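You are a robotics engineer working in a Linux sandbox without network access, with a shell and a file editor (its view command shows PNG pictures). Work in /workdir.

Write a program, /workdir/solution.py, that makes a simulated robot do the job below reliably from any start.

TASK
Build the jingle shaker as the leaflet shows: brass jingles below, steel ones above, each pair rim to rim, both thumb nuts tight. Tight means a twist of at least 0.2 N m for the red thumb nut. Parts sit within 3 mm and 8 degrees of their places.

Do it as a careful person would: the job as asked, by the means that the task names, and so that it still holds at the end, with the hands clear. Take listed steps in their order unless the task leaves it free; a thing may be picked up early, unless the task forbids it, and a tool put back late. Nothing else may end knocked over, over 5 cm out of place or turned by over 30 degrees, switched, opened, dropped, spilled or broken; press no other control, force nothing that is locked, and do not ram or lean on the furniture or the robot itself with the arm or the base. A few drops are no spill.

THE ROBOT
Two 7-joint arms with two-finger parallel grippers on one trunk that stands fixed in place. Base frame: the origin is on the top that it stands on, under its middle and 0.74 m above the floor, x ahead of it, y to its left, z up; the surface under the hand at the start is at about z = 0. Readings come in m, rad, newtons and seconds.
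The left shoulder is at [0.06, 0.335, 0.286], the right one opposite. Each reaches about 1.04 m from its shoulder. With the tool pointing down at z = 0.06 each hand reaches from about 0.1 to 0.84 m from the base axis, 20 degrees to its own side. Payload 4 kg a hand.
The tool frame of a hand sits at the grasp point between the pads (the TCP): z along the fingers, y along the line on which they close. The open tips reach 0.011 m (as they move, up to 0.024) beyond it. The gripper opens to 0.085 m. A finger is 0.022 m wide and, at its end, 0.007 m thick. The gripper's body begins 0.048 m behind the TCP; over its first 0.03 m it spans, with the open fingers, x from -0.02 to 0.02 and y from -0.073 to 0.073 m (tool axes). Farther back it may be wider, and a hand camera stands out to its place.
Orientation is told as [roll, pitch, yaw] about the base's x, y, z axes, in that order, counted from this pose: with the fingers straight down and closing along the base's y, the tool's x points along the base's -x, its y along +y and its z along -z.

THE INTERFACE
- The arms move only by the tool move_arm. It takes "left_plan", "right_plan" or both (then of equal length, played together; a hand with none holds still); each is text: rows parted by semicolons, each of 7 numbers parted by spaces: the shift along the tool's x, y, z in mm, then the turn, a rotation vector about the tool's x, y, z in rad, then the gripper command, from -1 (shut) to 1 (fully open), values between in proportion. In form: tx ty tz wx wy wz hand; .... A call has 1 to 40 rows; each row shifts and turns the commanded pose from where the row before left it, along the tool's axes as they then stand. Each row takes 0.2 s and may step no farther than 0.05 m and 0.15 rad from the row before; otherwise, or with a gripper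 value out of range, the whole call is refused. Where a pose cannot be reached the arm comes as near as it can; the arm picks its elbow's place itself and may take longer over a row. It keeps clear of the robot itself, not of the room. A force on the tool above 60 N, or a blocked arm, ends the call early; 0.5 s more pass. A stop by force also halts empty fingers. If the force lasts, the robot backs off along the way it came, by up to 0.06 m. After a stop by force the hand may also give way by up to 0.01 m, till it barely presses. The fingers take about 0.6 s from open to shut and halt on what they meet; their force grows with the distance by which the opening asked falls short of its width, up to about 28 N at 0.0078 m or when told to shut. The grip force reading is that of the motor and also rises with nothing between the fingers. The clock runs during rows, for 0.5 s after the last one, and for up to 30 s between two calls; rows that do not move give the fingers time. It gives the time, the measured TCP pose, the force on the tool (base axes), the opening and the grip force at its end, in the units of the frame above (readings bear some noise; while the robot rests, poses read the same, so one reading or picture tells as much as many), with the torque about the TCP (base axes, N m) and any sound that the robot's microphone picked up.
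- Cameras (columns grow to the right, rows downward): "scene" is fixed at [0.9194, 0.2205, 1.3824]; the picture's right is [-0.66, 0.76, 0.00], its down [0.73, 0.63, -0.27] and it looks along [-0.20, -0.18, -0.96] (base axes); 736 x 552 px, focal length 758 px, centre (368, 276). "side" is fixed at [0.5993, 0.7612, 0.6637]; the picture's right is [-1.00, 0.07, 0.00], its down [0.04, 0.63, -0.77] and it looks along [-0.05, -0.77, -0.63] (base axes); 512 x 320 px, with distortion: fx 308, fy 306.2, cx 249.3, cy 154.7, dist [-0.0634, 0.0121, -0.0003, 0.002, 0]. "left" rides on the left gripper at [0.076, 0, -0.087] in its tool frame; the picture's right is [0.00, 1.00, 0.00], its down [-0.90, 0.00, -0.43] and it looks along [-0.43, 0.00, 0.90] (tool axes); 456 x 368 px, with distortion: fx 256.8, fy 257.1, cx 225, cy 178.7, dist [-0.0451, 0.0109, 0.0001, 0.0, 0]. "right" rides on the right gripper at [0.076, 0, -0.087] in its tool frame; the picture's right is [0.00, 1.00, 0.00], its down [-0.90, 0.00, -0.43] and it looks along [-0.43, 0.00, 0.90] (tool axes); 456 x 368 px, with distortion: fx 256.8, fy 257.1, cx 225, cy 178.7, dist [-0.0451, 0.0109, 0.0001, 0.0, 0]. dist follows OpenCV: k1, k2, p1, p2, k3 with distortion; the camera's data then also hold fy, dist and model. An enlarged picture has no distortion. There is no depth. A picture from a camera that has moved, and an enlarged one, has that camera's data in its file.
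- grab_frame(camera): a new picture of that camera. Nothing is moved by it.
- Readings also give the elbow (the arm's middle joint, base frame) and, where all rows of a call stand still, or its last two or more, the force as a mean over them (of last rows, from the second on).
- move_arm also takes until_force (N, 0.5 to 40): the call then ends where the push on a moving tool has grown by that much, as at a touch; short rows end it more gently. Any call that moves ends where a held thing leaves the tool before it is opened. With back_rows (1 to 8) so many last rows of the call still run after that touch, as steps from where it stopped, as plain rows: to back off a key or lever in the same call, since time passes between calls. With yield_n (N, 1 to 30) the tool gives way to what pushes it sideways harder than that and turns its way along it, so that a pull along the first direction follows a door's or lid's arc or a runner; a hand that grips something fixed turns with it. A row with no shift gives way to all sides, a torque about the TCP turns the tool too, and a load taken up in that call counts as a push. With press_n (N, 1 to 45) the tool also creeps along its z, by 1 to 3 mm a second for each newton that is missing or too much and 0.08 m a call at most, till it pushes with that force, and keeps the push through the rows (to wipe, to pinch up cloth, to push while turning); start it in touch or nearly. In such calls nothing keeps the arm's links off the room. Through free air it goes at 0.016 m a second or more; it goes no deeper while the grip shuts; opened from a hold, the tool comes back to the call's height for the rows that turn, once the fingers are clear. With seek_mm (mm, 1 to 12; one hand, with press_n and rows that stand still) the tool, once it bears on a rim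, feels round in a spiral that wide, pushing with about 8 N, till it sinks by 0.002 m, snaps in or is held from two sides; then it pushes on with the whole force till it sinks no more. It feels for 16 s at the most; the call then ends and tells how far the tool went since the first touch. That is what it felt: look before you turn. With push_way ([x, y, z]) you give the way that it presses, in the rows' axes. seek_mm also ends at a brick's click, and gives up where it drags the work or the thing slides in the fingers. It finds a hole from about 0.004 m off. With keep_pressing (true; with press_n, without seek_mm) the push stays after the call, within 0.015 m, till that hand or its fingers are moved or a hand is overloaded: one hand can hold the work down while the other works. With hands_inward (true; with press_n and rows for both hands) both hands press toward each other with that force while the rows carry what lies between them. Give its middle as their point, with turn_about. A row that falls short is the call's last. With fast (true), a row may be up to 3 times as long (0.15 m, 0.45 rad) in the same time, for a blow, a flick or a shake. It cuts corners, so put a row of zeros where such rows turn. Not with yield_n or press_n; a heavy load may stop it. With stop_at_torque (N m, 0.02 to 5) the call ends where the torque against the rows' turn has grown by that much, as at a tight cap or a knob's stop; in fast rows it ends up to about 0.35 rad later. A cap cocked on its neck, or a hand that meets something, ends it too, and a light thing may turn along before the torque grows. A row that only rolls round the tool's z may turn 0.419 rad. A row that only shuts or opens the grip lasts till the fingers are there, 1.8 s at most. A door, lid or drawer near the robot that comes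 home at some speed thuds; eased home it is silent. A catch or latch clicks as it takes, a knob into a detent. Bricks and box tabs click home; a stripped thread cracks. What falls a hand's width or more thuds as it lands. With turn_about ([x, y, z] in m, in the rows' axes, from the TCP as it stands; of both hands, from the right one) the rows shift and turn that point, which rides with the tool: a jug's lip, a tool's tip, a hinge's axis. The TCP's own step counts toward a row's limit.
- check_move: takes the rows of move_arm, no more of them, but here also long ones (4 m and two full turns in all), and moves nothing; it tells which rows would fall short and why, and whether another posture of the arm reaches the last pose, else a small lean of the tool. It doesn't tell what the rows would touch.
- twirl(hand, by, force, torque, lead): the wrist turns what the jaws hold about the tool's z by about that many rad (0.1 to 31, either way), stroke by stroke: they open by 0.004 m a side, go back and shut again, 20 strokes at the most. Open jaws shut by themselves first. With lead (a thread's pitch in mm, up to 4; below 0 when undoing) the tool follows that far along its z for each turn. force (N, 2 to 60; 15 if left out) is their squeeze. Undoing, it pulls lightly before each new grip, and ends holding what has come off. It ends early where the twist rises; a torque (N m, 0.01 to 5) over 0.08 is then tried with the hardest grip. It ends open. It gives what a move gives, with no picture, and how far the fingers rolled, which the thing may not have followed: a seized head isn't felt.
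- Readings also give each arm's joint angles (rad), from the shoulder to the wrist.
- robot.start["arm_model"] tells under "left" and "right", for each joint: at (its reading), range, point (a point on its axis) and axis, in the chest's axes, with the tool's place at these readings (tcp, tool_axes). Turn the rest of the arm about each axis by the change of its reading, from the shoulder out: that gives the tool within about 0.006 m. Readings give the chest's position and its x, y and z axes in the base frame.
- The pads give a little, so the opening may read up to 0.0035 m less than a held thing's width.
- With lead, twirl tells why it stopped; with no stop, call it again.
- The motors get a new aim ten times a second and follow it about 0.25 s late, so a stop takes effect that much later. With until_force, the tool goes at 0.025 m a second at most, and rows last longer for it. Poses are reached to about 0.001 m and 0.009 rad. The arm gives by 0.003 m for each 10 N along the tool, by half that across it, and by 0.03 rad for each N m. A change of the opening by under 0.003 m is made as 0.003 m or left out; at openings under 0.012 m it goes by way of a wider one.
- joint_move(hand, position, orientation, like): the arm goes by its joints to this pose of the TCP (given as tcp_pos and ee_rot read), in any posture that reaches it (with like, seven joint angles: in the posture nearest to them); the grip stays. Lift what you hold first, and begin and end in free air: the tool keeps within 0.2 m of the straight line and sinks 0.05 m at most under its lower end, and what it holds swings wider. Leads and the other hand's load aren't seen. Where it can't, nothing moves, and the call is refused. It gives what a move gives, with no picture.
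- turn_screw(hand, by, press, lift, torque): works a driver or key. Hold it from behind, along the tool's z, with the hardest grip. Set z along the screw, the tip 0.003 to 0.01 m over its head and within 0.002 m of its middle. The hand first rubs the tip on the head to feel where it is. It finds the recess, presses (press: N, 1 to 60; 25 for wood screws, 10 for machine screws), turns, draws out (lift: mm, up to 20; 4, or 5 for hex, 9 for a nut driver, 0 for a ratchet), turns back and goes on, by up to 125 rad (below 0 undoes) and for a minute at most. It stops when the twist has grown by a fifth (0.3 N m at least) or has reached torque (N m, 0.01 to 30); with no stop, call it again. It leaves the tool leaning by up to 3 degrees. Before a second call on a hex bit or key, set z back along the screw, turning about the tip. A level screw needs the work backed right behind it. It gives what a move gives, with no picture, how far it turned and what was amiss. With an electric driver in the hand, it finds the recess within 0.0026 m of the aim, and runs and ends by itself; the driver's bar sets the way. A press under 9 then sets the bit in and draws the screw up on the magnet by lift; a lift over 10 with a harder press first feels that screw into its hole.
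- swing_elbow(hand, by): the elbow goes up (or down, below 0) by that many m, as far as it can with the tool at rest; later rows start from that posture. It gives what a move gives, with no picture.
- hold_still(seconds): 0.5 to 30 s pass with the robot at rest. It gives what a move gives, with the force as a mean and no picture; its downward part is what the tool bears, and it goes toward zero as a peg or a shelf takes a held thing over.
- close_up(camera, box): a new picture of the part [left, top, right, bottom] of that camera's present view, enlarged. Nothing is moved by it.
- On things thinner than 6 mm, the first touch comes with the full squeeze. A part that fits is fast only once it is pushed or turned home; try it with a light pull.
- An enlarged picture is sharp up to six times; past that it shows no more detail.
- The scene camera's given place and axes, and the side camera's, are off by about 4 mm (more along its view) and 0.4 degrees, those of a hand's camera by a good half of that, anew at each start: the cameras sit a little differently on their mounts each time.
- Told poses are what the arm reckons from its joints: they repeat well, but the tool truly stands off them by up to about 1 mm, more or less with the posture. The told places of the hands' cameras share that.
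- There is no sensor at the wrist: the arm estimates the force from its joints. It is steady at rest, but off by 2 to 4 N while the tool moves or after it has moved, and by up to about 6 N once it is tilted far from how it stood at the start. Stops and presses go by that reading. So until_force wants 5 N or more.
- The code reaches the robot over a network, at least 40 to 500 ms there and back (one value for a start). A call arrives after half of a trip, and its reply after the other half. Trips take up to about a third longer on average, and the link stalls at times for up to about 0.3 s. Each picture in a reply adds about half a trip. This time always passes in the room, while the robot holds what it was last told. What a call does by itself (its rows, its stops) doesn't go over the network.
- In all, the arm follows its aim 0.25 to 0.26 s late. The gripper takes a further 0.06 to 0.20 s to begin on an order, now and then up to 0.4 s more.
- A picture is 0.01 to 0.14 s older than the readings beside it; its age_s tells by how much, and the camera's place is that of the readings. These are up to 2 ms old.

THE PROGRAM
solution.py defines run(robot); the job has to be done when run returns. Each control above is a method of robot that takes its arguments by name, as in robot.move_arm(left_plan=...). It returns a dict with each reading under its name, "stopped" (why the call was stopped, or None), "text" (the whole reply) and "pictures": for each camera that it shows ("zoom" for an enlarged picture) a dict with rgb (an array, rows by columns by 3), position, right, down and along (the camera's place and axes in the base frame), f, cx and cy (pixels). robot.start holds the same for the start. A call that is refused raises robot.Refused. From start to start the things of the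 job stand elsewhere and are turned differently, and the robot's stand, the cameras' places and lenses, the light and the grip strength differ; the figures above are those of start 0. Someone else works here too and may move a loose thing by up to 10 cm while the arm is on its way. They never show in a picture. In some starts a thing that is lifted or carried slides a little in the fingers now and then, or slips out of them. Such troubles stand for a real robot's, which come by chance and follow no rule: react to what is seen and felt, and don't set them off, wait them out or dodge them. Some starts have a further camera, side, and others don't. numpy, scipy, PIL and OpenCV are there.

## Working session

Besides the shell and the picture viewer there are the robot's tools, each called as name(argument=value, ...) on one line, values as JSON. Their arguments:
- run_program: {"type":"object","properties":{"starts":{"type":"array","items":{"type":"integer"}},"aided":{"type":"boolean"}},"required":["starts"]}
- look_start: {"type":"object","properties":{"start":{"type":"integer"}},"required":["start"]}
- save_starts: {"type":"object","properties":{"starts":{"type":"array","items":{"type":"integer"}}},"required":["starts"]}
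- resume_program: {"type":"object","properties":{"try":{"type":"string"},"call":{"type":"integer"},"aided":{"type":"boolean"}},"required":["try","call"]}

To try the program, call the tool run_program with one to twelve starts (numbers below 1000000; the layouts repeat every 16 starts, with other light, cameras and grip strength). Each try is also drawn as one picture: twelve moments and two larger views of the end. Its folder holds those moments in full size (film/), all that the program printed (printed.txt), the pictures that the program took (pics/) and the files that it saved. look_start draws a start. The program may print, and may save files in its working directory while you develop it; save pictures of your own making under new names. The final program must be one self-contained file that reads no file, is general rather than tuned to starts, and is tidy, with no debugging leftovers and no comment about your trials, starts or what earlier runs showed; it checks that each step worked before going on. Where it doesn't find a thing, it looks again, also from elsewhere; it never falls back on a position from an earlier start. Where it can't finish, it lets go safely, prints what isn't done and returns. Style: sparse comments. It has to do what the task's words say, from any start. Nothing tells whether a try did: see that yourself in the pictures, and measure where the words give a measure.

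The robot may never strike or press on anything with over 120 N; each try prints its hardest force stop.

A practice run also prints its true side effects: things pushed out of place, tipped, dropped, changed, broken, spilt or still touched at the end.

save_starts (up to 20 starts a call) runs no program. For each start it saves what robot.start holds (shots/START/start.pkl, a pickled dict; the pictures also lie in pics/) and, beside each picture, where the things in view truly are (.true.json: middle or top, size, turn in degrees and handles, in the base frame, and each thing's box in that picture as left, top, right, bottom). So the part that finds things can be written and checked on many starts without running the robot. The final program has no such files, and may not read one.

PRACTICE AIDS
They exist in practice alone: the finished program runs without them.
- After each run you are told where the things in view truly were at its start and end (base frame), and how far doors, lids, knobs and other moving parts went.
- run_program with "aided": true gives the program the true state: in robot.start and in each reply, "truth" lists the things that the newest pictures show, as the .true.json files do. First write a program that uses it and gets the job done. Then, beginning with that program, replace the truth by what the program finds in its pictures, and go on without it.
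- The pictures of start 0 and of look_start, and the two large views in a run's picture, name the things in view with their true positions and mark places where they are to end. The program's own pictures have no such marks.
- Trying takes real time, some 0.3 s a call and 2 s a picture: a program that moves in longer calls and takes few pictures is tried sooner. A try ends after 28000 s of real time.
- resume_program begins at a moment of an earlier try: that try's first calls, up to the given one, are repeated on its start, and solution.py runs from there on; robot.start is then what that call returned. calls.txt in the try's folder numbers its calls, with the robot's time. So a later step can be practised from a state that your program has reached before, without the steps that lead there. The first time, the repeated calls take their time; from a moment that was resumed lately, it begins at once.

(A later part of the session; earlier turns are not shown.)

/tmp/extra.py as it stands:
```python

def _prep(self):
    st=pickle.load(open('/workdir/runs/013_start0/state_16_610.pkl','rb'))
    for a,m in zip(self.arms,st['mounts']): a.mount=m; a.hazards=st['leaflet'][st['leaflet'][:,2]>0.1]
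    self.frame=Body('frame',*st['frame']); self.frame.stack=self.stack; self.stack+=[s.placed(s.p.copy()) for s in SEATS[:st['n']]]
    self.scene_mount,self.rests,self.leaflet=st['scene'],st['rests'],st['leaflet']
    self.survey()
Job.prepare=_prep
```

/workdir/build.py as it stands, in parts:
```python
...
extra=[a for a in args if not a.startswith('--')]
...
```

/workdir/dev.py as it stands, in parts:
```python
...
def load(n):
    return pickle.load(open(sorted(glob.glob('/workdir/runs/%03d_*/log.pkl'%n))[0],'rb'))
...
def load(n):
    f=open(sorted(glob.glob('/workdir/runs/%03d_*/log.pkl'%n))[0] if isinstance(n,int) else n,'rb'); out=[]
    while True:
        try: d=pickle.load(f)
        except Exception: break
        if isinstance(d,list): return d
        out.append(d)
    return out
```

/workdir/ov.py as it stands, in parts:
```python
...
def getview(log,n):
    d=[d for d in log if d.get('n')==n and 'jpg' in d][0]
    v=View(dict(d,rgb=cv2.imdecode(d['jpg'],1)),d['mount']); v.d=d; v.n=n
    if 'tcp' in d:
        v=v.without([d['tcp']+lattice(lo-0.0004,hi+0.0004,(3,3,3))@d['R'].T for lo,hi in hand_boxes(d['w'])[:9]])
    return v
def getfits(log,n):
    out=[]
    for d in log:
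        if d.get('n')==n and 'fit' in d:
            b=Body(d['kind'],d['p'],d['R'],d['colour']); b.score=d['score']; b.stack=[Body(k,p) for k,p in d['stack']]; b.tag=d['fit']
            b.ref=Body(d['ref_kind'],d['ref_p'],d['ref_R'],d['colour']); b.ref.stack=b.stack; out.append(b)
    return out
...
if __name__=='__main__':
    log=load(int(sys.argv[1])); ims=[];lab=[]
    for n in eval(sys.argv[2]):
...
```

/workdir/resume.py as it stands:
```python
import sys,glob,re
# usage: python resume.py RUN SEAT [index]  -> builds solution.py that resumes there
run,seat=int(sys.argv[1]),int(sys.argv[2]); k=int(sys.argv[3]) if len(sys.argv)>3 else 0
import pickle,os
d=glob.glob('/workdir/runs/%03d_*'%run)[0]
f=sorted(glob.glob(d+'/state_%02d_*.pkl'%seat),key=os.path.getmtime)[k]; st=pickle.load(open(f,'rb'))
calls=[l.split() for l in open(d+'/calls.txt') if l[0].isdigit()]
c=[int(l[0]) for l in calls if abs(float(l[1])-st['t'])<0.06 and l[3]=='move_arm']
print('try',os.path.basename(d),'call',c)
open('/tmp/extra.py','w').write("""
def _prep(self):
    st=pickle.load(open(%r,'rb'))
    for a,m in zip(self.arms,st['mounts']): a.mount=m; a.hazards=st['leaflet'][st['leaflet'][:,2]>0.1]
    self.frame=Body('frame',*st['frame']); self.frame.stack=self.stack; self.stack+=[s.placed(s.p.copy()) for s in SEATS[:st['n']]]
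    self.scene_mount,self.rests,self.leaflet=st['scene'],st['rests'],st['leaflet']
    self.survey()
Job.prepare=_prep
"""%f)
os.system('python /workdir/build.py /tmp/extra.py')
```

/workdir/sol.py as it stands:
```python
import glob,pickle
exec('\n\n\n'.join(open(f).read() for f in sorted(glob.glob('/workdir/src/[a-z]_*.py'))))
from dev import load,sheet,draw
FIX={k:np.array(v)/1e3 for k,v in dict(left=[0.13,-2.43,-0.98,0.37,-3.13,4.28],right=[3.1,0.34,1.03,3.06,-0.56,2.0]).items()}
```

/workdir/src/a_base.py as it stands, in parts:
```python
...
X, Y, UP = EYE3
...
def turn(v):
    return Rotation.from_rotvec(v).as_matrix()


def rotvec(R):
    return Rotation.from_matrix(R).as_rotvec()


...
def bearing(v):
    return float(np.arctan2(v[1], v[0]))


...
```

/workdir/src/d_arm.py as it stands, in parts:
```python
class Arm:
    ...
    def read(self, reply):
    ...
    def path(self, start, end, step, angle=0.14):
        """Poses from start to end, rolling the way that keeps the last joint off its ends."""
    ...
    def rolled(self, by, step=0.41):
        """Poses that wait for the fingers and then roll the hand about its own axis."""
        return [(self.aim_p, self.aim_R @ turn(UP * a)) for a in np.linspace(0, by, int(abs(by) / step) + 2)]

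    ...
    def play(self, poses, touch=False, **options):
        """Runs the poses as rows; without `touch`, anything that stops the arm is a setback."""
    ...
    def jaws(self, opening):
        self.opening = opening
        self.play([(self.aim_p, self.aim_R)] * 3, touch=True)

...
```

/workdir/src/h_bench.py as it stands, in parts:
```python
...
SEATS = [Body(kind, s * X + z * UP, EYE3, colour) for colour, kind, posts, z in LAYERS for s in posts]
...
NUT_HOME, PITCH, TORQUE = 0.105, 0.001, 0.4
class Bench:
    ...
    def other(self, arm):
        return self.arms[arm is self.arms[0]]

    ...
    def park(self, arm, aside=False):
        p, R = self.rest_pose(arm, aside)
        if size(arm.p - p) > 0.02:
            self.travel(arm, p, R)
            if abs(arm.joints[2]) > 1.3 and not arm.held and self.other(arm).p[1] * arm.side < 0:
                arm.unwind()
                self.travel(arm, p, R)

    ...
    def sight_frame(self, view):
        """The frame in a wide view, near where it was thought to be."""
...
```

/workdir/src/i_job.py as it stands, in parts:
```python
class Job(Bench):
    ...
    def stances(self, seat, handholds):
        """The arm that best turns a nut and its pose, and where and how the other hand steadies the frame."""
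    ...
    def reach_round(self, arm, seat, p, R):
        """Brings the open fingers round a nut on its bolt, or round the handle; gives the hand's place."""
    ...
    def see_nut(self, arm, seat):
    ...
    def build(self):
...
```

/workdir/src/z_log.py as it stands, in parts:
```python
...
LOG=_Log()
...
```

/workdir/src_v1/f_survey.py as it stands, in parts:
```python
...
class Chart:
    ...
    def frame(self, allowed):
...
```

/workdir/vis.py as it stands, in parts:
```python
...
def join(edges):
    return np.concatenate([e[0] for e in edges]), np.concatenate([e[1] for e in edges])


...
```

```bash
cd /workdir && python - <<'E'
s=open('dev.py').read()
s=s.replace("f=open(sorted(glob.glob('/workdir/runs/%03d_*/log.pkl'%n))[0] if isinstance(n,int) else n,'rb')","f=open(rundir(n)+'/log.pkl','rb')")
s+='''
def rundir(n):
    a=str(n).split('.')
    return sorted(glob.glob('/workdir/runs/%03d_start%s'%(int(a[0]),a[1] if len(a)>1 else '*')))[0]
'''
open('dev.py','w').write(s)
s=open('ov.py').read().replace("load(int(sys.argv[1]))","load(sys.argv[1])"); open('ov.py','w').write(s)
s=open('resume.py').read()
s=s.replace("run,seat=int(sys.argv[1]),int(sys.argv[2]); k=int(sys.argv[3]) if len(sys.argv)>3 else 0","run,seat=sys.argv[1],int(sys.argv[2]); k=int(sys.argv[3]) if len(sys.argv)>3 else 0\nfrom dev import rundir")
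s=s.replace("d=glob.glob('/workdir/runs/%03d_*'%run)[0]","d=rundir(run)").replace("/tmp/extra.py')\n","/tmp/extra.py '+' '.join(sys.argv[4:]))\n") if "rundir(run)" not in s else s
open('resume.py','w').write(s)
E
tail -3 resume.py
cat > /tmp/t.py <<'E'
import sys; sys.path.insert(0,'/workdir')
from ov import *
LOG.fit=lambda *a:None
class B(Bench):
    def __init__(s): pass
for run,ns in (('15.3',[152]),('15.6',[170,180])):
    log=load(run)
    for n in ns:
        v=getview(log,n); f=getfits(log,n)[0]
        b=B(); b.stack=SEATS[:]; b.frame=f.ref; b.frame.stack=b.stack
        LOG.fit=lambda tag,fr,*a:print(run,n,fr.score,fr.p,np.degrees(bearing(fr.R[:,0])))
        b.sight_frame(v)
for run in ('15.3','15.6','15.26'):
    log=load(run)
    for d in log:
        if d.get('fit')=='sight_frame' and 18<=len(d['stack'])<20:
            n=d['n']; v=getview(log,n); f=getfits(log,n)[0]
            b=B(); b.stack=SEATS[:len(d['stack'])]; b.frame=f.ref; b.frame.stack=b.stack
            LOG.fit=lambda tag,fr,*a:print(run,n,'%.2f %.2f'%(f.score,fr.score),(fr.p-f.p)*1000,np.degrees(bearing(fr.R[:,0])-bearing(f.R[:,0])))
            b.sight_frame(v)
E
python /tmp/t.py
cat > /tmp/exp.py <<'E'
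def _tighten(self, seat, handholds):
    arm, (p, R), handhold, helper_pose = self.stances(seat, handholds)
    helper = self.other(arm)
    self.park(arm)
    self.reach_round(helper, handhold, *helper_pose)
    helper.jaws(0.0)
    R = R @ turn(-1.6 * UP)
    p = self.reach_round(arm, seat, p, R)
    travel = max(seat.p[2] - NUT_HOME, 0.0); turned = 0; stops = 0
    for k in range(18):
        arm.opening = 0.0; R0 = arm.R
        arm.play(arm.rolled(3.2), touch=True, stop_at_torque=0.2)
        a = rotvec(R0.T @ arm.R @ turn(-1.6 * UP))[2] + 1.6; turned += a; stop = arm.stopped
        T = arm.torque[2]
        if stop or k in (0, 5):
            arm.jaws(0.036); self.see_nut(arm, seat)
        print('STROKE', k, a, turned, 'held twist', T - arm.torque[2], stop)
        arm.opening = 0.036
        arm.play(arm.rolled(-a) + [(p - min(turned / 6283, travel) * UP, R)], touch=True)
        if stop and seat.p[2] < 0.1058: break
    for by, step, lim in ((0.15, 0.05, 0.3), (0.3, 0.05, 0.35), (0.5, 0.05, 0.4), (0.6, 0.1, 0.6)):
        arm.jaws(0.0); R0 = arm.R
        n0 = self.see_nut(arm, seat)
        arm.play(arm.rolled(by, step)[1:], touch=True, stop_at_torque=lim)
        stop, T = arm.stopped, arm.torque[2]
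        arm.jaws(0.0); T2 = arm.torque[2]
        arm.jaws(0.036); n1 = self.see_nut(arm, seat)
        print('FINAL', by, lim, rotvec(R0.T @ arm.R)[2], 'held', T - arm.torque[2], T2 - arm.torque[2], stop, 'nut angle', [bearing(n.R[:, 0]) % (np.pi / 5) for n in (n0, n1)])
    raise SystemExit
Job.tighten=_tighten
def run(robot):
    try: Job(robot).build()
    except SystemExit: pass
E
python resume.py 15.6 20 0 /tmp/exp.py
```

```text
Job.prepare=_prep
"""%f)
os.system('python /workdir/build.py /tmp/extra.py '+' '.join(sys.argv[4:]))
15.3 152 0.7430752379592266 [ 0.5067 -0.0638 -0.    ] 169.45656607565834
15.6 170 0.8845486386501652 [ 0.4275 -0.0978  0.    ] 24.655836554954426
15.6 180 0.8924621140975121 [ 0.4276 -0.098   0.    ] 24.610955537284408
15.3 138 0.77 0.81 [-0.1495  0.039  -0.    ] -0.22186654177650972
15.3 144 0.80 0.78 [ 0.0718  0.6345 -0.    ] 0.1973383008345162
15.6 148 0.82 0.77 [ 0.1955  0.1983 -0.    ] 0.10217676479151984
15.6 157 0.85 0.82 [ 0.2342 -0.2137 -0.    ] 0.12114720748575424
15.26 141 0.83 0.81 [ 0.1291 -0.5554 -0.    ] 0.2118434266076947
15.26 147 0.82 0.79 [ 0.2288 -0.7069 -0.    ] -0.22534838615678054
1613 lines
try 015_start6 call [550]
```

resume_program(try="015_start6", call=550)

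```text
start 6: the program ran to its end; ended at 993 s after 69 calls; force stops 0; side effects: sh nut is still touched; picture: runs/016_start6/film.png
truly, at the start (base frame, m): shaker frame middle [0.458, -0.062, 0.051], turned 32.0 degrees; brass jingle middle [0.581, -0.511, 0.025], turned 174.0 degrees; brass jingle middle [0.59, -0.435, 0.025], turned 174.0 degrees; brass jingle middle [0.598, -0.36, 0.025], turned 174.0 degrees; brass jingle middle [0.506, -0.503, 0.021], turned 174.0 degrees; brass jingle middle [0.514, -0.427, 0.021], turned 174.0 degrees; brass jingle middle [0.522, -0.351, 0.021], turned 174.0 degrees; shaker spacer middle [0.617, 0.078, 0.013], turned -168.0 degrees; shaker spacer middle [0.631, 0.174, 0.022], turned 176.0 degrees; yellow shaker rail middle [0.525, 0.238, 0.026], turned 176.0 degrees; steel jingle middle [0.43, -0.494, 0.025], turned 174.0 degrees; steel jingle middle [0.438, -0.419, 0.025], turned 174.0 degrees; steel jingle middle [0.447, -0.343, 0.025], turned 174.0 degrees; steel jingle middle [0.355, -0.486, 0.021], turned 174.0 degrees; steel jingle middle [0.363, -0.41, 0.021], turned 174.0 degrees; steel jingle middle [0.371, -0.335, 0.021], turned 174.0 degrees
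truly, at the end (base frame, m): shaker frame middle [0.459, -0.062, 0.051], turned 32.0 degrees; brass jingle middle [0.468, -0.058, 0.021], turned 176.0 degrees; brass jingle middle [0.421, -0.086, 0.021], turned 177.0 degrees; brass jingle middle [0.373, -0.116, 0.021], turned 174.0 degrees; brass jingle middle [0.468, -0.057, 0.026], turned -156.0 degrees; brass jingle middle [0.421, -0.087, 0.026], turned 173.0 degrees; brass jingle middle [0.373, -0.117, 0.026], turned 175.0 degrees; shaker spacer middle [0.512, -0.03, 0.031], turned -165.0 degrees; shaker spacer middle [0.512, -0.029, 0.067], turned 178.0 degrees; yellow shaker rail middle [0.42, -0.087, 0.049], turned -148.0 degrees; steel jingle middle [0.468, -0.058, 0.057], turned -170.0 degrees; steel jingle middle [0.42, -0.087, 0.057], turned 178.0 degrees; steel jingle middle [0.374, -0.116, 0.057], turned 175.0 degrees; steel jingle middle [0.469, -0.057, 0.062], turned 175.0 degrees; steel jingle middle [0.42, -0.087, 0.062], turned 174.0 degrees; steel jingle middle [0.373, -0.116, 0.062], turned 174.0 degrees
e [-0.1 -0.3 -0.1] [-3  0 16] F [-1.6 -1.2  1.4] Tz 0.3 w 0.0267 23.6 q [ 1.1  0.9  0.8  1.3 -0.7  1.2 -0.9] ed 130 gap 81  
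    l 974.1 [ 0.5123 -0.0301  0.1185] e [ 0.1 -0.2 -0.1] [-3  0 12] F [-1.2 -0.1  1.4] Tz 0.25 w 0.0267 23.4 q [ 1.1  0.9  0.8  1.3 -0.7  1.2 -0.9] ed 130 gap 81  
    l 975.6 [ 0.5124 -0.0299  0.1184] e [ 0.2  0.  -0.2] [-3  0  2] F [-0.7  1.7  1.2] Tz 0.05 w 0.036 0.1 q [ 1.1  0.9  0.8  1.3 -0.7  1.2 -0.9] ed 131 gap 81  
  FIT nut #9 nut red score 0.77 [512.3 -30.2 105.2] d [ 0.4 -1.4 -0. ] tilt 0.7 
FINAL 0.3 0.35 0.2999821178046579 held 0.25 0.2 None nut angle [0.15031755753996745, 0.13168551355992775]
    l 977.4 [ 0.5124 -0.0299  0.1183] e [ 0.2  0.  -0.3] [-3  0  2] F [-0.2  1.4  1. ] Tz 0.05 w 0.0267 23.6 q [ 1.1  0.9  0.8  1.3 -0.7  1.2 -0.9] ed 131 gap 81  
  FIT nut #10 nut red score 0.76 [512.5 -29.8 105.6] d [ 0.7 -1.   0.4] tilt 0.9 
    l 981.9 [ 0.5121 -0.03    0.1182] e [-0.1 -0.1 -0.4] [-2 -2 10] F [-1.2  0.  -0.1] Tz 0.31 w 0.0267 23.9 q [ 1.   0.9  0.7  1.3 -0.6  1.2 -0.5] ed 109 gap 87  
    l 983.1 [ 0.5121 -0.03    0.1182] e [-0.1 -0.1 -0.4] [-2 -2  6] F [-1.4  0.   0. ] Tz 0.21 w 0.0267 23.4 q [ 1.   0.9  0.7  1.3 -0.6  1.2 -0.4] ed 109 gap 87  
    l 984.6 [ 0.5121 -0.03    0.1182] e [-0.1 -0.1 -0.4] [-2 -2  6] F [-1.   0.  -0.1] Tz 0.09 w 0.0356 0.0 q [ 1.   0.9  0.7  1.3 -0.6  1.2 -0.4] ed 109 gap 87  
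  FIT nut #11 nut red score 0.75 [512.2 -30.1 105.2] d [ 0.3 -1.4 -0.4] tilt 0.8 
FINAL 0.5 0.4 0.49600716850273663 held 0.22 0.12 None nut angle [0.12226435947951253, 0.11349540939815295]
    l 986.7 [ 0.5121 -0.03    0.1182] e [-0.1 -0.1 -0.4] [-2 -2  6] F [-1.1  0.   0. ] Tz 0.13 w 0.0267 23.7 q [ 1.   0.9  0.7  1.3 -0.6  1.2 -0.4] ed 109 gap 87  
  FIT nut #12 nut red score 0.76 [512.6 -30.  105.7] d [ 0.8 -1.3  0.4] tilt 1.0 
    l 989.7 [ 0.5123 -0.0304  0.1181] e [ 0.1 -0.5 -0.5] [ 1 -4  8] F [-2.4  1.   0.6] Tz 0.28 w 0.0264 24.1 q [ 1.   0.8  0.6  1.3 -0.5  1.1  0.1] ed 86 gap 93  
    l 991.0 [ 0.5123 -0.0304  0.1181] e [ 0.1 -0.5 -0.5] [ 1 -4  6] F [-2.2  1.   0.6] Tz 0.25 w 0.0264 24.3 q [ 1.   0.8  0.6  1.3 -0.5  1.1  0.1] ed 86 gap 93  
    l 992.6 [ 0.5123 -0.0304  0.1181] e [ 0.1 -0.5 -0.5] [ 1 -4  6] F [-2.4  1.5  0.7] Tz 0.13 w 0.0356 0.1 q [ 1.   0.8  0.6  1.3 -0.5  1.1  0.1] ed 86 gap 93  
  FIT nut #13 nut red score 0.73 [512.6 -30.2 105.2] d [ 0.8 -1.5 -0.5] tilt 1.0 
FINAL 0.6 0.6 0.6001835443871942 held 0.15000000000000002 0.12 None nut angle [0.1007370774695393, 0.09584767122773852]
```

```bash
cd /workdir; cut -c1-200 runs/016_start6/printed.txt | sed -n '14,110p'
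```

```text
  travel left [ 0.5119 -0.0287  0.1554] cost 0.1 1
    l 855.0 [ 0.5134 -0.0284  0.1545] e [ 1.5  0.3 -0.9] [ 1 -3 -1] F [-1.4  0.6  0.6] Tz -0.09 w 0.0389 0.1 q [ 0.6  0.8 -0.1  1.2  0.1  1.2 -1.8] ed 23 gap 114  
    l 856.0 [ 0.5122 -0.0285  0.1558] e [0.3 0.2 0.4] [ 1 -3 -1] F [ 0.   1.7 -0.4] Tz -0.08 w 0.0389 0.1 q [ 0.6  0.8 -0.1  1.2  0.1  1.2 -1.8] ed 23 gap 115  
  FIT nut #2 nut red score 0.76 [512.2 -29.9 110.8] d [ 0.3 -1.1 -1. ] tilt 0.7 
    l 857.7 [ 0.513  -0.0291  0.1421] e [ 0.8  0.8 -0.3] [ 1 -3 -1] F [-0.7  0.1  1.4] Tz 0.03 w 0.0389 0.2 q [ 0.6  0.8 -0.1  1.2  0.1  1.1 -1.8] ed 23 gap 113  
    l 859.6 [ 0.5126 -0.0298  0.124 ] e [ 0.4  0.1 -0.4] [ 1 -3 -1] F [-1.6  1.4  2.2] Tz 0.11 w 0.0389 0.1 q [ 0.6  0.8 -0.1  1.3  0.1  1.1 -1.8] ed 23 gap 111  
    l 864.5 [ 0.5119 -0.03    0.1238] e [-0.3 -0.1 -0.6] [ 2 -4 -2] F [-1.   0.4 -1.1] Tz 0.09 w 0.0267 23.6 q [ 0.2  1.  -1.   1.2  0.9  1.3  0.9] ed 178 gap 123  
    l 866.7 [ 0.5124 -0.0303  0.1238] e [ 0.2 -0.4 -0.6] [ 2 -4 -2] F [-0.9  0.   0.8] Tz 0.09 w 0.037 0.0 q [ 0.2  1.  -1.   1.2  0.9  1.3  0.9] ed 178 gap 122  
  FIT nut #3 nut red score 0.69 [512.2 -29.6 110.1] d [ 0.2 -0.9 -0.7] tilt 0.4 
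STROKE 0 3.201188425711872 3.201188425711872 held twist 0.0 None
    l 870.4 [ 0.512  -0.0303  0.1235] e [-0.2 -0.4 -0.4] [0 0 3] F [-1.8  0.2  0.3] Tz 0.15 w 0.037 0.1 q [ 1.2  1.1  1.2  1.3 -1.   1.4 -1.2] ed 206 gap 57  
    l 874.7 [ 0.5128 -0.0298  0.1237] e [ 0.6  0.1 -0.2] [-1 -3  4] F [-1.2  1.7 -0.7] Tz 0.04 w 0.0267 23.7 q [ 0.2  1.  -1.1  1.2  0.9  1.3  0.9] ed 184 gap 123  
STROKE 1 3.199183995342616 6.400372421054488 held twist 0.0 None
    l 878.9 [ 0.5128 -0.0299  0.1231] e [ 0.6  0.  -0.3] [0 0 4] F [-0.7  0.  -0.1] Tz -0.02 w 0.037 0.1 q [ 1.2  1.1  1.2  1.3 -1.   1.4 -1.2] ed 200 gap 59  
    l 882.8 [ 0.5124 -0.03    0.1225] e [ 0.2 -0.1 -0.9] [ 1 -3  3] F [-2.7  0.3 -0.5] Tz -0.06 w 0.0267 24.1 q [ 0.2  1.1 -1.1  1.2  0.9  1.4  0.8] ed 190 gap 122  
STROKE 2 3.2011861393689545 9.601558560423442 held twist 0.0 None
    l 886.3 [ 0.5121 -0.0297  0.1229] e [-0.1  0.2  0. ] [-3 -1  4] F [ 0.1  0.8 -0.5] Tz 0.04 w 0.0356 0.1 q [ 1.2  1.   1.2  1.3 -1.   1.4 -1.2] ed 198 gap 61  
    l 891.6 [ 0.5121 -0.0298  0.1229] e [-0.1  0.1  0. ] [-1 -3  2] F [-1.   2.  -0.1] Tz -0.1 w 0.0267 23.8 q [ 0.2  1.1 -1.1  1.2  1.   1.4  0.8] ed 197 gap 122  
STROKE 3 3.202189492519146 12.803748052942588 held twist 0.0 None
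    l 895.4 [ 0.5122 -0.0304  0.1227] e [-0.  -0.5  0.3] [4 4 3] F [-2.3  0.2  0.7] Tz 0.03 w 0.0356 0.1 q [ 1.2  1.   1.2  1.3 -0.9  1.4 -1.2] ed 189 gap 62  
    l 898.9 [ 0.513  -0.0298  0.123 ] e [0.8 0.1 0.6] [-2 -3 -2] F [-2.8 -0.1 -0.5] Tz 0.04 w 0.0267 24.0 q [ 0.2  1.1 -1.2  1.2  1.   1.4  0.8] ed 203 gap 123  
STROKE 4 3.205172716525833 16.00892076946842 held twist 0.0 None
    l 903.1 [ 0.5132 -0.0297  0.1216] e [ 1.   0.2 -0.2] [-4  0  1] F [-2.3  0.9  0.8] Tz 0.0 w 0.0363 0.2 q [ 1.2  1.   1.1  1.3 -0.9  1.4 -1.2] ed 184 gap 65  
    l 907.8 [ 0.5124 -0.0297  0.1208] e [ 0.2  0.2 -1. ] [-1 -2  3] F [-2.2  0.4  1.1] Tz 0.13 w 0.0264 23.9 q [ 0.2  1.1 -1.2  1.2  1.   1.4  0.8] ed 209 gap 122  
    l 909.6 [ 0.5126 -0.0298  0.1216] e [ 0.4  0.1 -0.2] [0 0 3] F [-0.8  0.4  0.8] Tz 0.14 w 0.037 0.1 q [ 0.2  1.1 -1.2  1.2  1.   1.4  0.8] ed 208 gap 122  
  FIT nut #4 nut red score 0.76 [512.3 -29.5 107.5] d [ 0.4 -0.8 -2.5] tilt 0.4 
STROKE 5 3.198189975384694 19.207110744853114 held twist -0.010000000000000009 None
    l 913.3 [ 0.5127 -0.03    0.1215] e [ 0.5 -0.1  0.2] [ 2 -3  2] F [-1.1  1.4  0.6] Tz 0.11 w 0.037 0.1 q [ 1.2  1.   1.1  1.3 -0.9  1.3 -1.2] ed 176 gap 67  
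    l 916.6 [ 0.5125 -0.0295  0.1208] e [ 0.3  0.4 -0.5] [-2 -3  0] F [-3.3  0.3  0.9] Tz -0.02 w 0.0264 23.6 q [ 0.2  1.1 -1.2  1.2  1.   1.4  0.8] ed 215 gap 123  
STROKE 6 3.202173960294679 22.409284705147794 held twist 0.0 None
    l 920.3 [ 0.5125 -0.0298  0.1206] e [ 0.3  0.1 -0.2] [-5 -2 -1] F [-1.   1.   0.5] Tz 0.04 w 0.0356 0.0 q [ 1.2  1.   1.1  1.3 -0.8  1.3 -1.2] ed 173 gap 69  
    l 924.1 [ 0.5128 -0.0296  0.1203] e [ 0.6  0.3 -0.5] [-2  1  2] F [-3.  -0.1  0.6] Tz -0.03 w 0.0267 24.1 q [ 0.2  1.1 -1.3  1.2  1.1  1.4  0.8] ed 220 gap 122  
STROKE 7 3.1971860472535534 25.606470752401346 held twist 0.0 None
    l 927.7 [ 0.5127 -0.0305  0.1204] e [ 0.5 -0.6  0.1] [-4 -2  1] F [-0.2  0.8  0.3] Tz 0.06 w 0.0356 0.0 q [ 1.1  1.   1.   1.3 -0.8  1.3 -1.2] ed 165 gap 71  
    l 932.3 [ 0.5131 -0.0301  0.1197] e [ 0.9 -0.2 -0.6] [-4 -2  2] F [-1.4  1.1 -0.3] Tz 0.14 w 0.0267 23.8 q [ 0.2  1.2 -1.3  1.2  1.1  1.4  0.8] ed 225 gap 122  
STROKE 8 3.1991885814146874 28.805659333816035 held twist 0.0 None
    l 936.6 [ 0.5128 -0.0304  0.1196] e [ 0.6 -0.5 -0.2] [-4  0 -4] F [-1.9  1.5 -0.6] Tz 0.07 w 0.036 0.1 q [ 1.1  1.   1.   1.3 -0.8  1.3 -1.2] ed 159 gap 73  
    l 940.8 [ 0.5123 -0.0295  0.1196] e [ 0.1  0.4 -0.2] [-2 -4  1] F [-1.2  0.5 -0.3] Tz 0.01 w 0.0267 23.7 q [ 0.2  1.2 -1.3  1.2  1.1  1.5  0.8] ed 231 gap 122  
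STROKE 9 3.1951931420586024 32.00085247587464 held twist 0.0 None
    l 945.1 [ 0.5125 -0.0293  0.1192] e [ 0.3  0.6 -0.1] [-3 -1  1] F [-1.4  1.1  0.7] Tz 0.09 w 0.036 0.1 q [ 1.1  0.9  0.9  1.3 -0.8  1.3 -1.3] ed 154 gap 75  
    l 948.5 [ 0.5126 -0.0294  0.1185] e [ 0.4  0.5 -0.8] [-1 -2  2] F [-2.5 -1.5  0.3] Tz 0.16 w 0.0267 23.9 q [ 0.2  1.2 -1.3  1.2  1.1  1.5  0.7] ed 238 gap 122  
STROKE 10 3.199188670889484 35.20004114676412 held twist 0.0 None
    l 952.0 [ 0.5127 -0.0302  0.1186] e [ 0.5 -0.3 -0.2] [-2  1  1] F [-1.3  1.   1.2] Tz 0.15 w 0.036 0.0 q [ 1.1  0.9  0.9  1.3 -0.7  1.3 -1.3] ed 147 gap 76  
    l 956.3 [ 0.5145 -0.0288  0.1186] e [ 2.3  1.1 -0.2] [ 3 -1  8] F [-2.1  1.4 -0.2] Tz -0.01 w 0.0267 23.5 q [ 0.2  1.2 -1.3  1.2  1.1  1.5  0.8] ed 234 gap 122 stopped in row 9 (left hand): the to
    l 957.7 [ 0.5145 -0.0288  0.1186] e [0. 0. 0.] [0 0 0] F [-2.1  1.  -0.3] Tz 0.07 w 0.0363 0.0 q [ 0.2  1.2 -1.3  1.2  1.1  1.5  0.8] ed 233 gap 122  
  FIT nut #5 nut red score 0.79 [512.9 -31.7 104.5] d [ 0.9 -3.  -3. ] tilt 0.6 
STROKE 11 3.1931818364454365 38.393222983209554 held twist -0.08 stopped in row 9 (left hand): the torque grew by the amount asked; the commanded pose is now the measured one
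    l 961.5 [ 0.5119 -0.03    0.1184] e [-0.3 -0.1 -0.2] [-3 -2  6] F [-1.3  1.3 -0.2] Tz 0.12 w 0.0363 0.1 q [ 1.1  0.9  0.9  1.3 -0.8  1.3 -1.3] ed 151 gap 76  
    l 962.9 [ 0.5126 -0.0297  0.1186] e [ 0.4  0.2 -0. ] [-2 -4  6] F [1.  0.7 0.6] Tz 0.1 w 0.0267 23.9 q [ 1.1  0.9  0.9  1.3 -0.8  1.3 -1.3] ed 151 gap 76  
  FIT nut #6 nut red score 0.79 [512.5 -30.1 105.2] d [ 0.6 -1.3  0.7] tilt 0.9 
    l 965.0 [ 0.5125 -0.03    0.1186] e [ 0.3 -0.1 -0. ] [-1 -5 13] F [-0.7  1.2  0.6] Tz 0.27 w 0.0267 23.6 q [ 1.1  0.9  0.9  1.3 -0.7  1.2 -1.2] ed 145 gap 77  
    l 966.2 [ 0.5125 -0.03    0.1186] e [ 0.3 -0.1 -0. ] [-1 -5 11] F [-1.1  1.   0.7] Tz 0.2 w 0.0267 24.1 q [ 1.1  0.9  0.9  1.3 -0.7  1.2 -1.2] ed 145 gap 77  
    l 967.7 [ 0.5125 -0.0301  0.1187] e [ 0.3 -0.2  0.1] [-2 -6  2] F [-0.8  1.5  0.9] Tz 0.1 w 0.0356 0.1 q [ 1.1  0.9  0.9  1.3 -0.7  1.2 -1.1] ed 144 gap 77  
  FIT nut #7 nut red score 0.78 [512.2 -30.6 105. ] d [ 0.3 -1.8 -0.3] tilt 0.7 
FINAL 0.15 0.3 0.15400860596317553 held 0.17 0.1 None nut angle [0.15251654078753318, 0.1542825725241862]
    l 969.8 [ 0.5125 -0.0301  0.1186] e [ 0.3 -0.2 -0. ] [-2 -6  2] F [-0.7  1.6  1.1] Tz 0.09 w 0.0267 23.9 q [ 1.1  0.9  0.9  1.3 -0.7  1.2 -1.1] ed 144 gap 77  
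  FIT nut #8 nut red score 0.79 [512.5 -30.4 105.2] d [ 0.7 -1.6  0.2] tilt 0.8 
    l 972.9 [ 0.5121 -0.0302  0.1185] e [-0.1 -0.3 -0.1] [-3  0 16] F [-1.6 -1.2  1.4] Tz 0.3 w 0.0267 23.6 q [ 1.1  0.9  0.8  1.3 -0.7  1.2 -0.9] ed 130 gap 81  
    l 974.1 [ 0.5123 -0.0301  0.1185] e [ 0.1 -0.2 -0.1] [-3  0 12] F [-1.2 -0.1  1.4] Tz 0.25 w 0.0267 23.4 q [ 1.1  0.9  0.8  1.3 -0.7  1.2 -0.9] ed 130 gap 81  
    l 975.6 [ 0.5124 -0.0299  0.1184] e [ 0.2  0.  -0.2] [-3  0  2] F [-0.7  1.7  1.2] Tz 0.05 w 0.036 0.1 q [ 1.1  0.9  0.8  1.3 -0.7  1.2 -0.9] ed 131 gap 81  
  FIT nut #9 nut red score 0.77 [512.3 -30.2 105.2] d [ 0.4 -1.4 -0. ] tilt 0.7 
FINAL 0.3 0.35 0.2999821178046579 held 0.25 0.2 None nut angle [0.15031755753996745, 0.13168551355992775]
    l 977.4 [ 0.5124 -0.0299  0.1183] e [ 0.2  0.  -0.3] [-3  0  2] F [-0.2  1.4  1. ] Tz 0.05 w 0.0267 23.6 q [ 1.1  0.9  0.8  1.3 -0.7  1.2 -0.9] ed 131 gap 81  
  FIT nut #10 nut red score 0.76 [512.5 -29.8 105.6] d [ 0.7 -1.   0.4] tilt 0.9 
    l 981.9 [ 0.5121 -0.03    0.1182] e [-0.1 -0.1 -0.4] [-2 -2 10] F [-1.2  0.  -0.1] Tz 0.31 w 0.0267 23.9 q [ 1.   0.9  0.7  1.3 -0.6  1.2 -0.5] ed 109 gap 87  
    l 983.1 [ 0.5121 -0.03    0.1182] e [-0.1 -0.1 -0.4] [-2 -2  6] F [-1.4  0.   0. ] Tz 0.21 w 0.0267 23.4 q [ 1.   0.9  0.7  1.3 -0.6  1.2 -0.4] ed 109 gap 87  
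    l 984.6 [ 0.5121 -0.03    0.1182] e [-0.1 -0.1 -0.4] [-2 -2  6] F [-1.   0.  -0.1] Tz 0.09 w 0.0356 0.0 q [ 1.   0.9  0.7  1.3 -0.6  1.2 -0.4] ed 109 gap 87  
  FIT nut #11 nut red score 0.75 [512.2 -30.1 105.2] d [ 0.3 -1.4 -0.4] tilt 0.8 
FINAL 0.5 0.4 0.49600716850273663 held 0.22 0.12 None nut angle [0.12226435947951253, 0.11349540939815295]
    l 986.7 [ 0.5121 -0.03    0.1182] e [-0.1 -0.1 -0.4] [-2 -2  6] F [-1.1  0.   0. ] Tz 0.13 w 0.0267 23.7 q [ 1.   0.9  0.7  1.3 -0.6  1.2 -0.4] ed 109 gap 87  
  FIT nut #12 nut red score 0.76 [512.6 -30.  105.7] d [ 0.8 -1.3  0.4] tilt 1.0 
    l 989.7 [ 0.5123 -0.0304  0.1181] e [ 0.1 -0.5 -0.5] [ 1 -4  8] F [-2.4  1.   0.6] Tz 0.28 w 0.0264 24.1 q [ 1.   0.8  0.6  1.3 -0.5  1.1  0.1] ed 86 gap 93  
    l 991.0 [ 0.5123 -0.0304  0.1181] e [ 0.1 -0.5 -0.5] [ 1 -4  6] F [-2.2  1.   0.6] Tz 0.25 w 0.0264 24.3 q [ 1.   0.8  0.6  1.3 -0.5  1.1  0.1] ed 86 gap 93  
    l 992.6 [ 0.5123 -0.0304  0.1181] e [ 0.1 -0.5 -0.5] [ 1 -4  6] F [-2.4  1.5  0.7] Tz 0.13 w 0.0356 0.1 q [ 1.   0.8  0.6  1.3 -0.5  1.1  0.1] ed 86 gap 93  
  FIT nut #13 nut red score 0.73 [512.6 -30.2 105.2] d [ 0.8 -1.5 -0.5] tilt 1.0 
FINAL 0.6 0.6 0.6001835443871942 held 0.15000000000000002 0.12 None nut angle [0.1007370774695393, 0.09584767122773852]
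```

```bash
cd /workdir && for d in runs/015_*; do echo $d; ls -la --time-style=full-iso $d | grep -E "solution|state_00|state_20|printed" | awk '{print substr($7,1,8),$9}' | tr '\n' ' '; echo; done; free -m; sed -n '440,475p' runs/015_start26/printed.txt | cut -c1-200; sed -n '560,585p' runs/015_start26/printed.txt | cut -c1-200 | grep -v "^    [lr] "; sed -n '300,330p' runs/015_start3/printed.txt | cut -c1-200
```

```text
runs/015_start26
22:37:51 printed.txt 20:55:57 solution.py 20:57:12 state_00_56.pkl 21:44:27 state_20_1259.pkl 21:14:15 state_20_786.pkl 
runs/015_start3
21:50:33 printed.txt 20:55:57 solution.py 20:57:18 state_00_63.pkl 21:30:57 state_20_1038.pkl 21:13:34 state_20_783.pkl 
runs/015_start6
21:41:20 printed.txt 20:55:57 solution.py 20:57:20 state_00_68.pkl 21:39:02 state_20_1201.pkl 21:15:01 state_20_833.pkl 
               total        used        free      shared  buff/cache   available
Mem:            3984         219        3857          13          62        3765
Swap:              0           0           0
  FIT inspect #103 dome steel score 0.71 [ 629.4 -252.    21.1] d [-0.1 -0.   0. ] tilt 0.8 
way 0.032 right [0.     0.     0.0169] 0.0
  travel right [ 0.6295 -0.2522  0.078 ] cost 0.0 1
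    r 483.2 [ 0.6298 -0.2521  0.0786] e [0.3 0.1 0.6] [-7  2  2] F [-0.3 -0.8  0. ] Tz -0.14 w 0.056 0.1 q [-0.1  0.9 -0.5  1.3  0.4  1.  -0.4] ed 85 gap 69  
    r 484.2 [ 0.6298 -0.2521  0.0786] e [0.3 0.1 0.6] [-7  2  0] F [-0.1 -1.  -0.4] Tz -0.14 w 0.0563 0.0 q [-0.1  0.9 -0.5  1.3  0.4  1.  -0.4] ed 85 gap 69  
  FIT before pick #104 dome steel score 0.76 [ 629.3 -252.1   20.2] d [-0.2 -0.1 -0.9] tilt 0.6 
    r 485.4 [ 0.6287 -0.2521  0.0673] e [-0.6  0.   0.2] [-2  2  0] F [-0.3 -1.   0.6] Tz 0.05 w 0.056 0.0 q [-0.1  0.9 -0.5  1.3  0.4  1.  -0.4] ed 84 gap 68  
    r 487.7 [ 0.6293 -0.2522  0.0369] e [ 0.  -0.1 -0.2] [-2  2  0] F [ 0.1 -1.2 -0.1] Tz 0.05 w 0.056 0.1 q [-0.1  1.  -0.4  1.3  0.4  0.9 -0.4] ed 84 gap 66  
    r 489.3 [ 0.6294 -0.2522  0.0371] e [ 0.1 -0.1  0. ] [-2  2  0] F [ 0.1 -1.  -0.1] Tz 0.05 w 0.0435 28.9 q [-0.1  1.  -0.4  1.3  0.4  0.9 -0.4] ed 84 gap 66  
    r 490.7 [ 0.6297 -0.2522  0.0579] e [ 0.4 -0.1  0.8] [-2  0  0] F [-1.6 -2.2 -1.3] Tz -0.13 w 0.0435 29.1 q [-0.1  0.9 -0.4  1.3  0.4  1.  -0.4] ed 83 gap 67  
  travel right [0.4469 0.0638 0.1388] cost 0.0 1
    r 493.2 [ 0.5695 -0.1492  0.1389] e [ 122.6 -213.     0.1] [ -4   0 -31] F [ 0.3 -1.2  0.1] Tz -0.05 w 0.0 23.2 q [ 0.1  0.8 -0.5  1.4  0.4  1.1 -0.6] ed 82 gap 68 stopped in row 10 (right hand): 
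Setback: stopped in row 10 (right hand): the held thing left the tool; the commanded pose is now the measured one
    l 495.7 [0.4704 0.4196 0.3898] e [ 0.   0.  -0.1] [0 0 0] F [ 0.1 -1.  -0.9] Tz 0.07 w 0.0368 0.0 q [-0.5  0.3 -0.4  1.3  0.1  1.6 -0.1] ed 30 gap 418  
  travel right [ 0.47 -0.42  0.39] cost 0.0 1
    r 499.6 [ 0.4689 -0.4194  0.3905] e [-1.1  0.6  0.5] [-2  2  1] F [-0.5 -0.4 -0.1] Tz -0.03 w 0.0 23.6 q [-0.6  0.3 -0.5  1.3  0.1  1.6 -0.1] ed 43 gap 79  
survey False (0.9862497448921204, array([0.4725, 0.065 , 0.    ]), -2.5631853071795865) True
loose green 0.86 (0.160 0.292); steel 0.83 (0.688 -0.298); steel 0.78 (0.600 -0.188); black 0.90 (0.285 0.242); black 0.82 (0.373 0.277); black 0.53 (0.458 0.012); black 0.52 (0.403 -0.020); black 0.5
  travel right [ 0.6142 -0.1816  0.147 ] cost 0.0 1
    r 509.6 [ 0.6151 -0.1814  0.1471] e [0.9 0.2 0.1] [-3 -3  0] F [-0.1 -1.2 -0.8] Tz -0.08 w 0.0 23.6 q [-0.   0.8 -0.5  1.2  0.4  1.2 -0.2] ed 89 gap 67  
    r 510.6 [ 0.6151 -0.1817  0.1475] e [ 0.9 -0.1  0.5] [-3 -4 -2] F [-0.2 -1.1 -0.6] Tz -0.07 w 0.0 23.2 q [-0.   0.8 -0.5  1.2  0.4  1.2 -0.2] ed 88 gap 67  
  FIT inspect #106 dome steel score 0.81 [ 601.6 -189.9   11.1] d [ 1.6 -2.4 -6.8] tilt 0.6 
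way 0.2202 right [-0.0105  0.      0.021 ] 2.9416
  travel right [ 0.6075 -0.1886  0.0743] cost 0.0 1
    r 512.8 [ 0.6082 -0.1887  0.0751] e [ 0.7 -0.1  0.8] [0 1 0] F [-0.2 -2.1 -0.4] Tz 0.08 w 0.0557 0.1 q [-0.   0.8 -0.5  1.6  0.5  0.7 -0.4] ed 86 gap 69  
    r 513.8 [ 0.6079 -0.1889  0.075 ] e [ 0.4 -0.3  0.7] [0 1 0] F [-0.7 -2.2 -0.9] Tz 0.06 w 0.0557 0.1 q [-0.   0.8 -0.5  1.6  0.5  0.7 -0.4] ed 86 gap 69  
  FIT before pick #107 dome steel score 0.71 [ 602.  -189.7   10.8] d [ 0.4  0.2 -0.3] tilt 1.0 
    r 515.3 [ 0.6085 -0.1882  0.0475] e [ 0.6 -0.1  0.3] [ 1 -2  0] F [-0.5 -2.1 -0.6] Tz 0.03 w 0.0557 0.1 q [-0.   0.8 -0.4  1.6  0.6  0.6 -0.4] ed 83 gap 67  
    r 516.7 [ 0.6084 -0.1882  0.0474] e [ 0.3 -0.1  0.1] [ 1 -1  0] F [-0.1 -2.1 -0.2] Tz 0.02 w 0.0476 0.1 q [-0.   0.8 -0.4  1.6  0.6  0.6 -0.4] ed 83 gap 67  
    r 517.7 [ 0.6081 -0.1882  0.0351] e [ 0.2 -0.1 -0.1] [ 1 -2  0] F [-0.1 -1.5  0.3] Tz -0.04 w 0.0476 0.1 q [ 0.   0.8 -0.4  1.6  0.6  0.6 -0.4] ed 80 gap 65  
    r 519.3 [ 0.6084 -0.1884  0.0323] e [ 0.5 -0.3  3.1] [ 1 -2 -2] F [-2.3 -1.7  7.1] Tz 0.01 w 0.0481 1.2 q [ 0.   0.9 -0.4  1.6  0.6  0.6 -0.4] ed 79 gap 65  
    r 520.7 [ 0.6088 -0.1879  0.033 ] e [0.9 0.2 3.8] [-1 -3 -2] F [-2.1 -1.4  7.4] Tz -0.03 w 0.0423 3.2 q [ 0.   0.9 -0.4  1.6  0.6  0.6 -0.4] ed 79 gap 65  
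    r 522.1 [ 0.608  -0.1887  0.0361] e [ 0.1 -0.6 -0.1] [-1 -3 -2] F [-0.8 -2.  -0.6] Tz -0.16 w 0.0423 3.1 q [ 0.   0.8 -0.4  1.6  0.6  0.6 -0.4] ed 79 gap 65  
    r 523.6 [ 0.6083 -0.1892  0.0567] e [ 0.4 -1.1  0.5] [-1 -3 -2] F [-0.4 -1.8 -1.8] Tz -0.27 w 0.0423 3.7 q [-0.   0.8 -0.4  1.6  0.5  0.6 -0.4] ed 81 gap 67  
  travel right [0.454  0.0588 0.1474] cost 0.0 1
    r 527.5 [0.454  0.0585 0.147 ] e [-0.  -0.3 -0.4] [ 0  1 -4] F [-1.3 -2.8 -1.5] Tz 0.0 w 0.0423 3.0 q [ 0.6  0.7 -0.4  1.6  0.5  0.9 -0.9] ed 74 gap 61  
  travel right [ 0.3696 -0.0216  0.158 ] cost 0.0 1
Setback: stopped in row 10 (right hand): the held thing left the tool; the commanded pose is now the measured one
  travel right [ 0.47 -0.42  0.39] cost 0.0 1
survey False (0.987863302230835, array([0.4725, 0.065 , 0.    ]), -2.5631853071795865) True
loose green 0.87 (0.160 0.292); black 0.77 (0.315 0.160); black 0.53 (0.403 -0.023); black 0.51 (0.585 0.100); black 0.51 (0.173 0.067); black 0.49 (0.080 -0.020); black 0.48 (0.485 0.030); black 0.45
  travel left [0.3259 0.1491 0.147 ] cost 0.0 1
  FIT inspect #127 spacer black score 0.92 [311.7 162.9  34.9] d [-3.3  2.9  1.9] tilt 0.1 
way 0.0281 right [0.    0.    0.012] 0.0
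  travel left [0.47 0.42 0.39] cost 0.0 1
  travel right [0.3117 0.1628 0.0869] cost 0.0 1
  FIT before pick #128 spacer black score 0.74 [312.1 163.   33.6] d [ 0.4  0.1 -1.3] tilt 0.1 
    l 361.3 [0.5262 0.3051 0.0457] e [0.2 0.4 0. ] [-3 -1  1] F [ 1.8 -2.4  1.4] Tz 0.08 w 0.0319 34.2 q [ 0.2  0.6  0.1  2.  -0.1  0.4  0.1] ed 18 gap 49  
    l 363.0 [0.5258 0.3047 0.0656] e [-0.2 -0.  -0.1] [-2  1  1] F [ 0.4 -2.1 -0.6] Tz 0.0 w 0.0319 34.2 q [ 0.2  0.6  0.1  2.  -0.1  0.4  0.1] ed 20 gap 50  
  travel left [ 0.5451 -0.025   0.2171] cost 0.0 1
    l 367.5 [ 0.5454 -0.0257  0.2173] e [ 0.3 -0.7  0.2] [-3  1 -1] F [ 1.2 -1.9  1.3] Tz 0.01 w 0.0319 33.8 q [ 0.8  0.7  0.2  1.2 -0.   1.1 -0.5] ed 18 gap 43  
    l 368.7 [ 0.5454 -0.0253  0.2174] e [ 0.3 -0.3  0.3] [-3  1 -1] F [ 1.2 -1.9  1.3] Tz 0.01 w 0.0319 33.9 q [ 0.8  0.7  0.2  1.2 -0.   1.1 -0.5] ed 17 gap 43  
  FIT sight_frame #73 frame None score 0.84 [502.  -65.5  -0. ] d [-0.1 -1.1 -0. ] tilt 0.0 yaw 171.74
  FIT hold #73 rail yellow score 0.93 [548.5 -25.5 202.4] d [ 0.3  0.3 -1.5] tilt 0.8 yaw 171.89
  FIT post #74 frame None score 0.83 [502.2 -65.6  -0. ] d [ 0.2 -1.2  0. ] tilt 0.0 yaw 171.79
    l 370.9 [ 0.5    -0.0654  0.2167] e [ 0.7  0.2 -0.4] [-1 -6  5] F [ 1.7 -1.9 -0.2] Tz 0.08 w 0.0319 33.4 q [ 0.9  0.6  0.2  1.3 -0.   1.1 -0.6] ed 17 gap 43  
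    l 373.6 [ 0.4994 -0.0656  0.1281] e [ 0.1 -0.  -0.9] [ 0 -1  1] F [ 2.1 -2.9 -0.1] Tz 0.18 w 0.0319 33.7 q [ 0.9  0.7  0.1  1.4 -0.   0.9 -0.6] ed 19 gap 37  
    l 375.8 [ 0.5001 -0.0663  0.1192] e [ 0.8 -0.7  2.2] [ 0 -4  2] F [ 0.5 -1.4  4.8] Tz 0.14 w 0.0319 33.9 q [ 0.9  0.8  0.1  1.4 -0.   0.9 -0.6] ed 19 gap 37  
    l 382.1 [ 0.5007 -0.0666  0.119 ] e [ 1.4 -1.  12. ] [ 0 -2  2] F [ 0.2 -2.4  2. ] Tz 0.08 w 0.0319 33.9 q [ 0.9  0.8  0.1  1.4 -0.   0.9 -0.6] ed 19 gap 37 stopped in row 27 (left hand): the forc
  FIT hold #75 rail yellow score 0.85 [504.  -67.  101.5] d [ 0.4 -0.4 -2.5] tilt 0.5 yaw 172.13
NOT ON stopped in row 27 (left hand): the force on the tool changed by as much as was asked; the commanded pose now lies on the row's line, as far along as the tool got 0.0026 0.0071
    l 384.4 [ 0.5027 -0.0678  0.1819] e [ 2.  -1.2 -0.7] [0 0 0] F [ 0.9 -1.7 -0.5] Tz 0.0 w 0.0319 33.5 q [ 0.9  0.7  0.1  1.3 -0.   1.  -0.6] ed 17 gap 41  
  travel left [ 0.5452 -0.0268  0.217 ] cost 0.0 1
    l 385.9 [ 0.5461 -0.027   0.2176] e [ 0.9 -0.2  0.6] [-4  4  4] F [ 0.1 -2.  -0.7] Tz 0.06 w 0.0319 33.3 q [ 0.7  0.7  0.1  1.2 -0.   1.2 -0.5] ed 15 gap 42  
    l 387.1 [ 0.546  -0.0274  0.2167] e [ 0.8 -0.6 -0.3] [ 2  2 -1] F [ 1.1 -2.8 -0.3] Tz 0.13 w 0.0319 33.9 q [ 0.7  0.7  0.1  1.2 -0.   1.2 -0.5] ed 15 gap 42  
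  FIT sight_frame #76 frame None score 0.83 [504.5 -66.9  -0. ] d [ 2.3 -1.3  0. ] tilt 0.0 yaw 171.99
  FIT hold #76 rail yellow score 0.92 [548.6 -27.2 197.4] d [-0.5  0.5 -1.8] tilt 0.5 yaw 171.75
  FIT post #77 frame None score 0.85 [504.5 -67.1  -0. ] d [ 2.3 -1.5  0. ] tilt 0.0 yaw 172.09
    l 389.1 [ 0.5024 -0.0678  0.2165] e [ 0.4 -0.6 -0.5] [ 7  3 -5] F [-0.8 -3.2  0.6] Tz 0.07 w 0.0319 34.3 q [ 0.8  0.7  0.1  1.2  0.   1.2 -0.6] ed 16 gap 42  
    l 391.8 [ 0.5025 -0.0673  0.1334] e [ 0.5 -0.1  0.1] [2 0 2] F [ 0.2 -2.5  1.9] Tz -0.19 w 0.0319 33.9 q [ 0.8  0.7  0.1  1.3 -0.   0.9 -0.6] ed 17 gap 37  
    l 394.1 [ 0.5024 -0.0672  0.1213] e [ 0.4 -0.  -0. ] [2 0 2] F [ 2.5 -2.3  2.1] Tz -0.11 w 0.0319 33.8 q [ 0.8  0.8  0.1  1.4 -0.   0.9 -0.6] ed 17 gap 36  
    l 400.3 [ 0.502  -0.0668  0.1107] e [ 0.   0.4 -0.6] [4 0 2] F [ 2.  -4.1  0.9] Tz 0.0 w 0.0319 34.1 q [ 0.8  0.8  0.1  1.4 -0.   0.9 -0.6] ed 17 gap 35  
  FIT hold #78 rail yellow score 0.91 [504.2 -66.9  92.1] d [-0.2 -0.3  0.8] tilt 0.8 yaw 172.18
    l 403.2 [ 0.502  -0.067   0.0737] e [ 0.   0.2 -0.1] [ 2 -2  2] F [ 2.3 -1.7  1.6] Tz 0.02 w 0.0319 33.6 q [ 0.8  0.8  0.1  1.4 -0.   0.8 -0.6] ed 18 gap 32  
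    l 404.7 [ 0.5019 -0.067   0.0735] e [-0.1  0.2 -0.3] [ 2 -2  2] F [ 1.7 -0.9  1.3] Tz 0.0 w 0.0416 0.0 q [ 0.8  0.8  0.1  1.4 -0.   0.8 -0.6] ed 18 gap 32  
    l 406.6 [ 0.5021 -0.0674  0.1411] e [ 0.1 -0.2  0.6] [ 2 -2  2] F [ 0.  -2.  -0.6] Tz 0.08 w 0.0416 0.1 q [ 0.8  0.7  0.1  1.3 -0.   1.  -0.6] ed 17 gap 38  
  FIT seat #79 rail yellow score 0.75 [504.7 -67.1  54.5] d [0.3 0.5 0.6] tilt 4.5 yaw 172.25
=== SEAT 9 steel cup [-0.056   0.      0.0594] t 406.6
```

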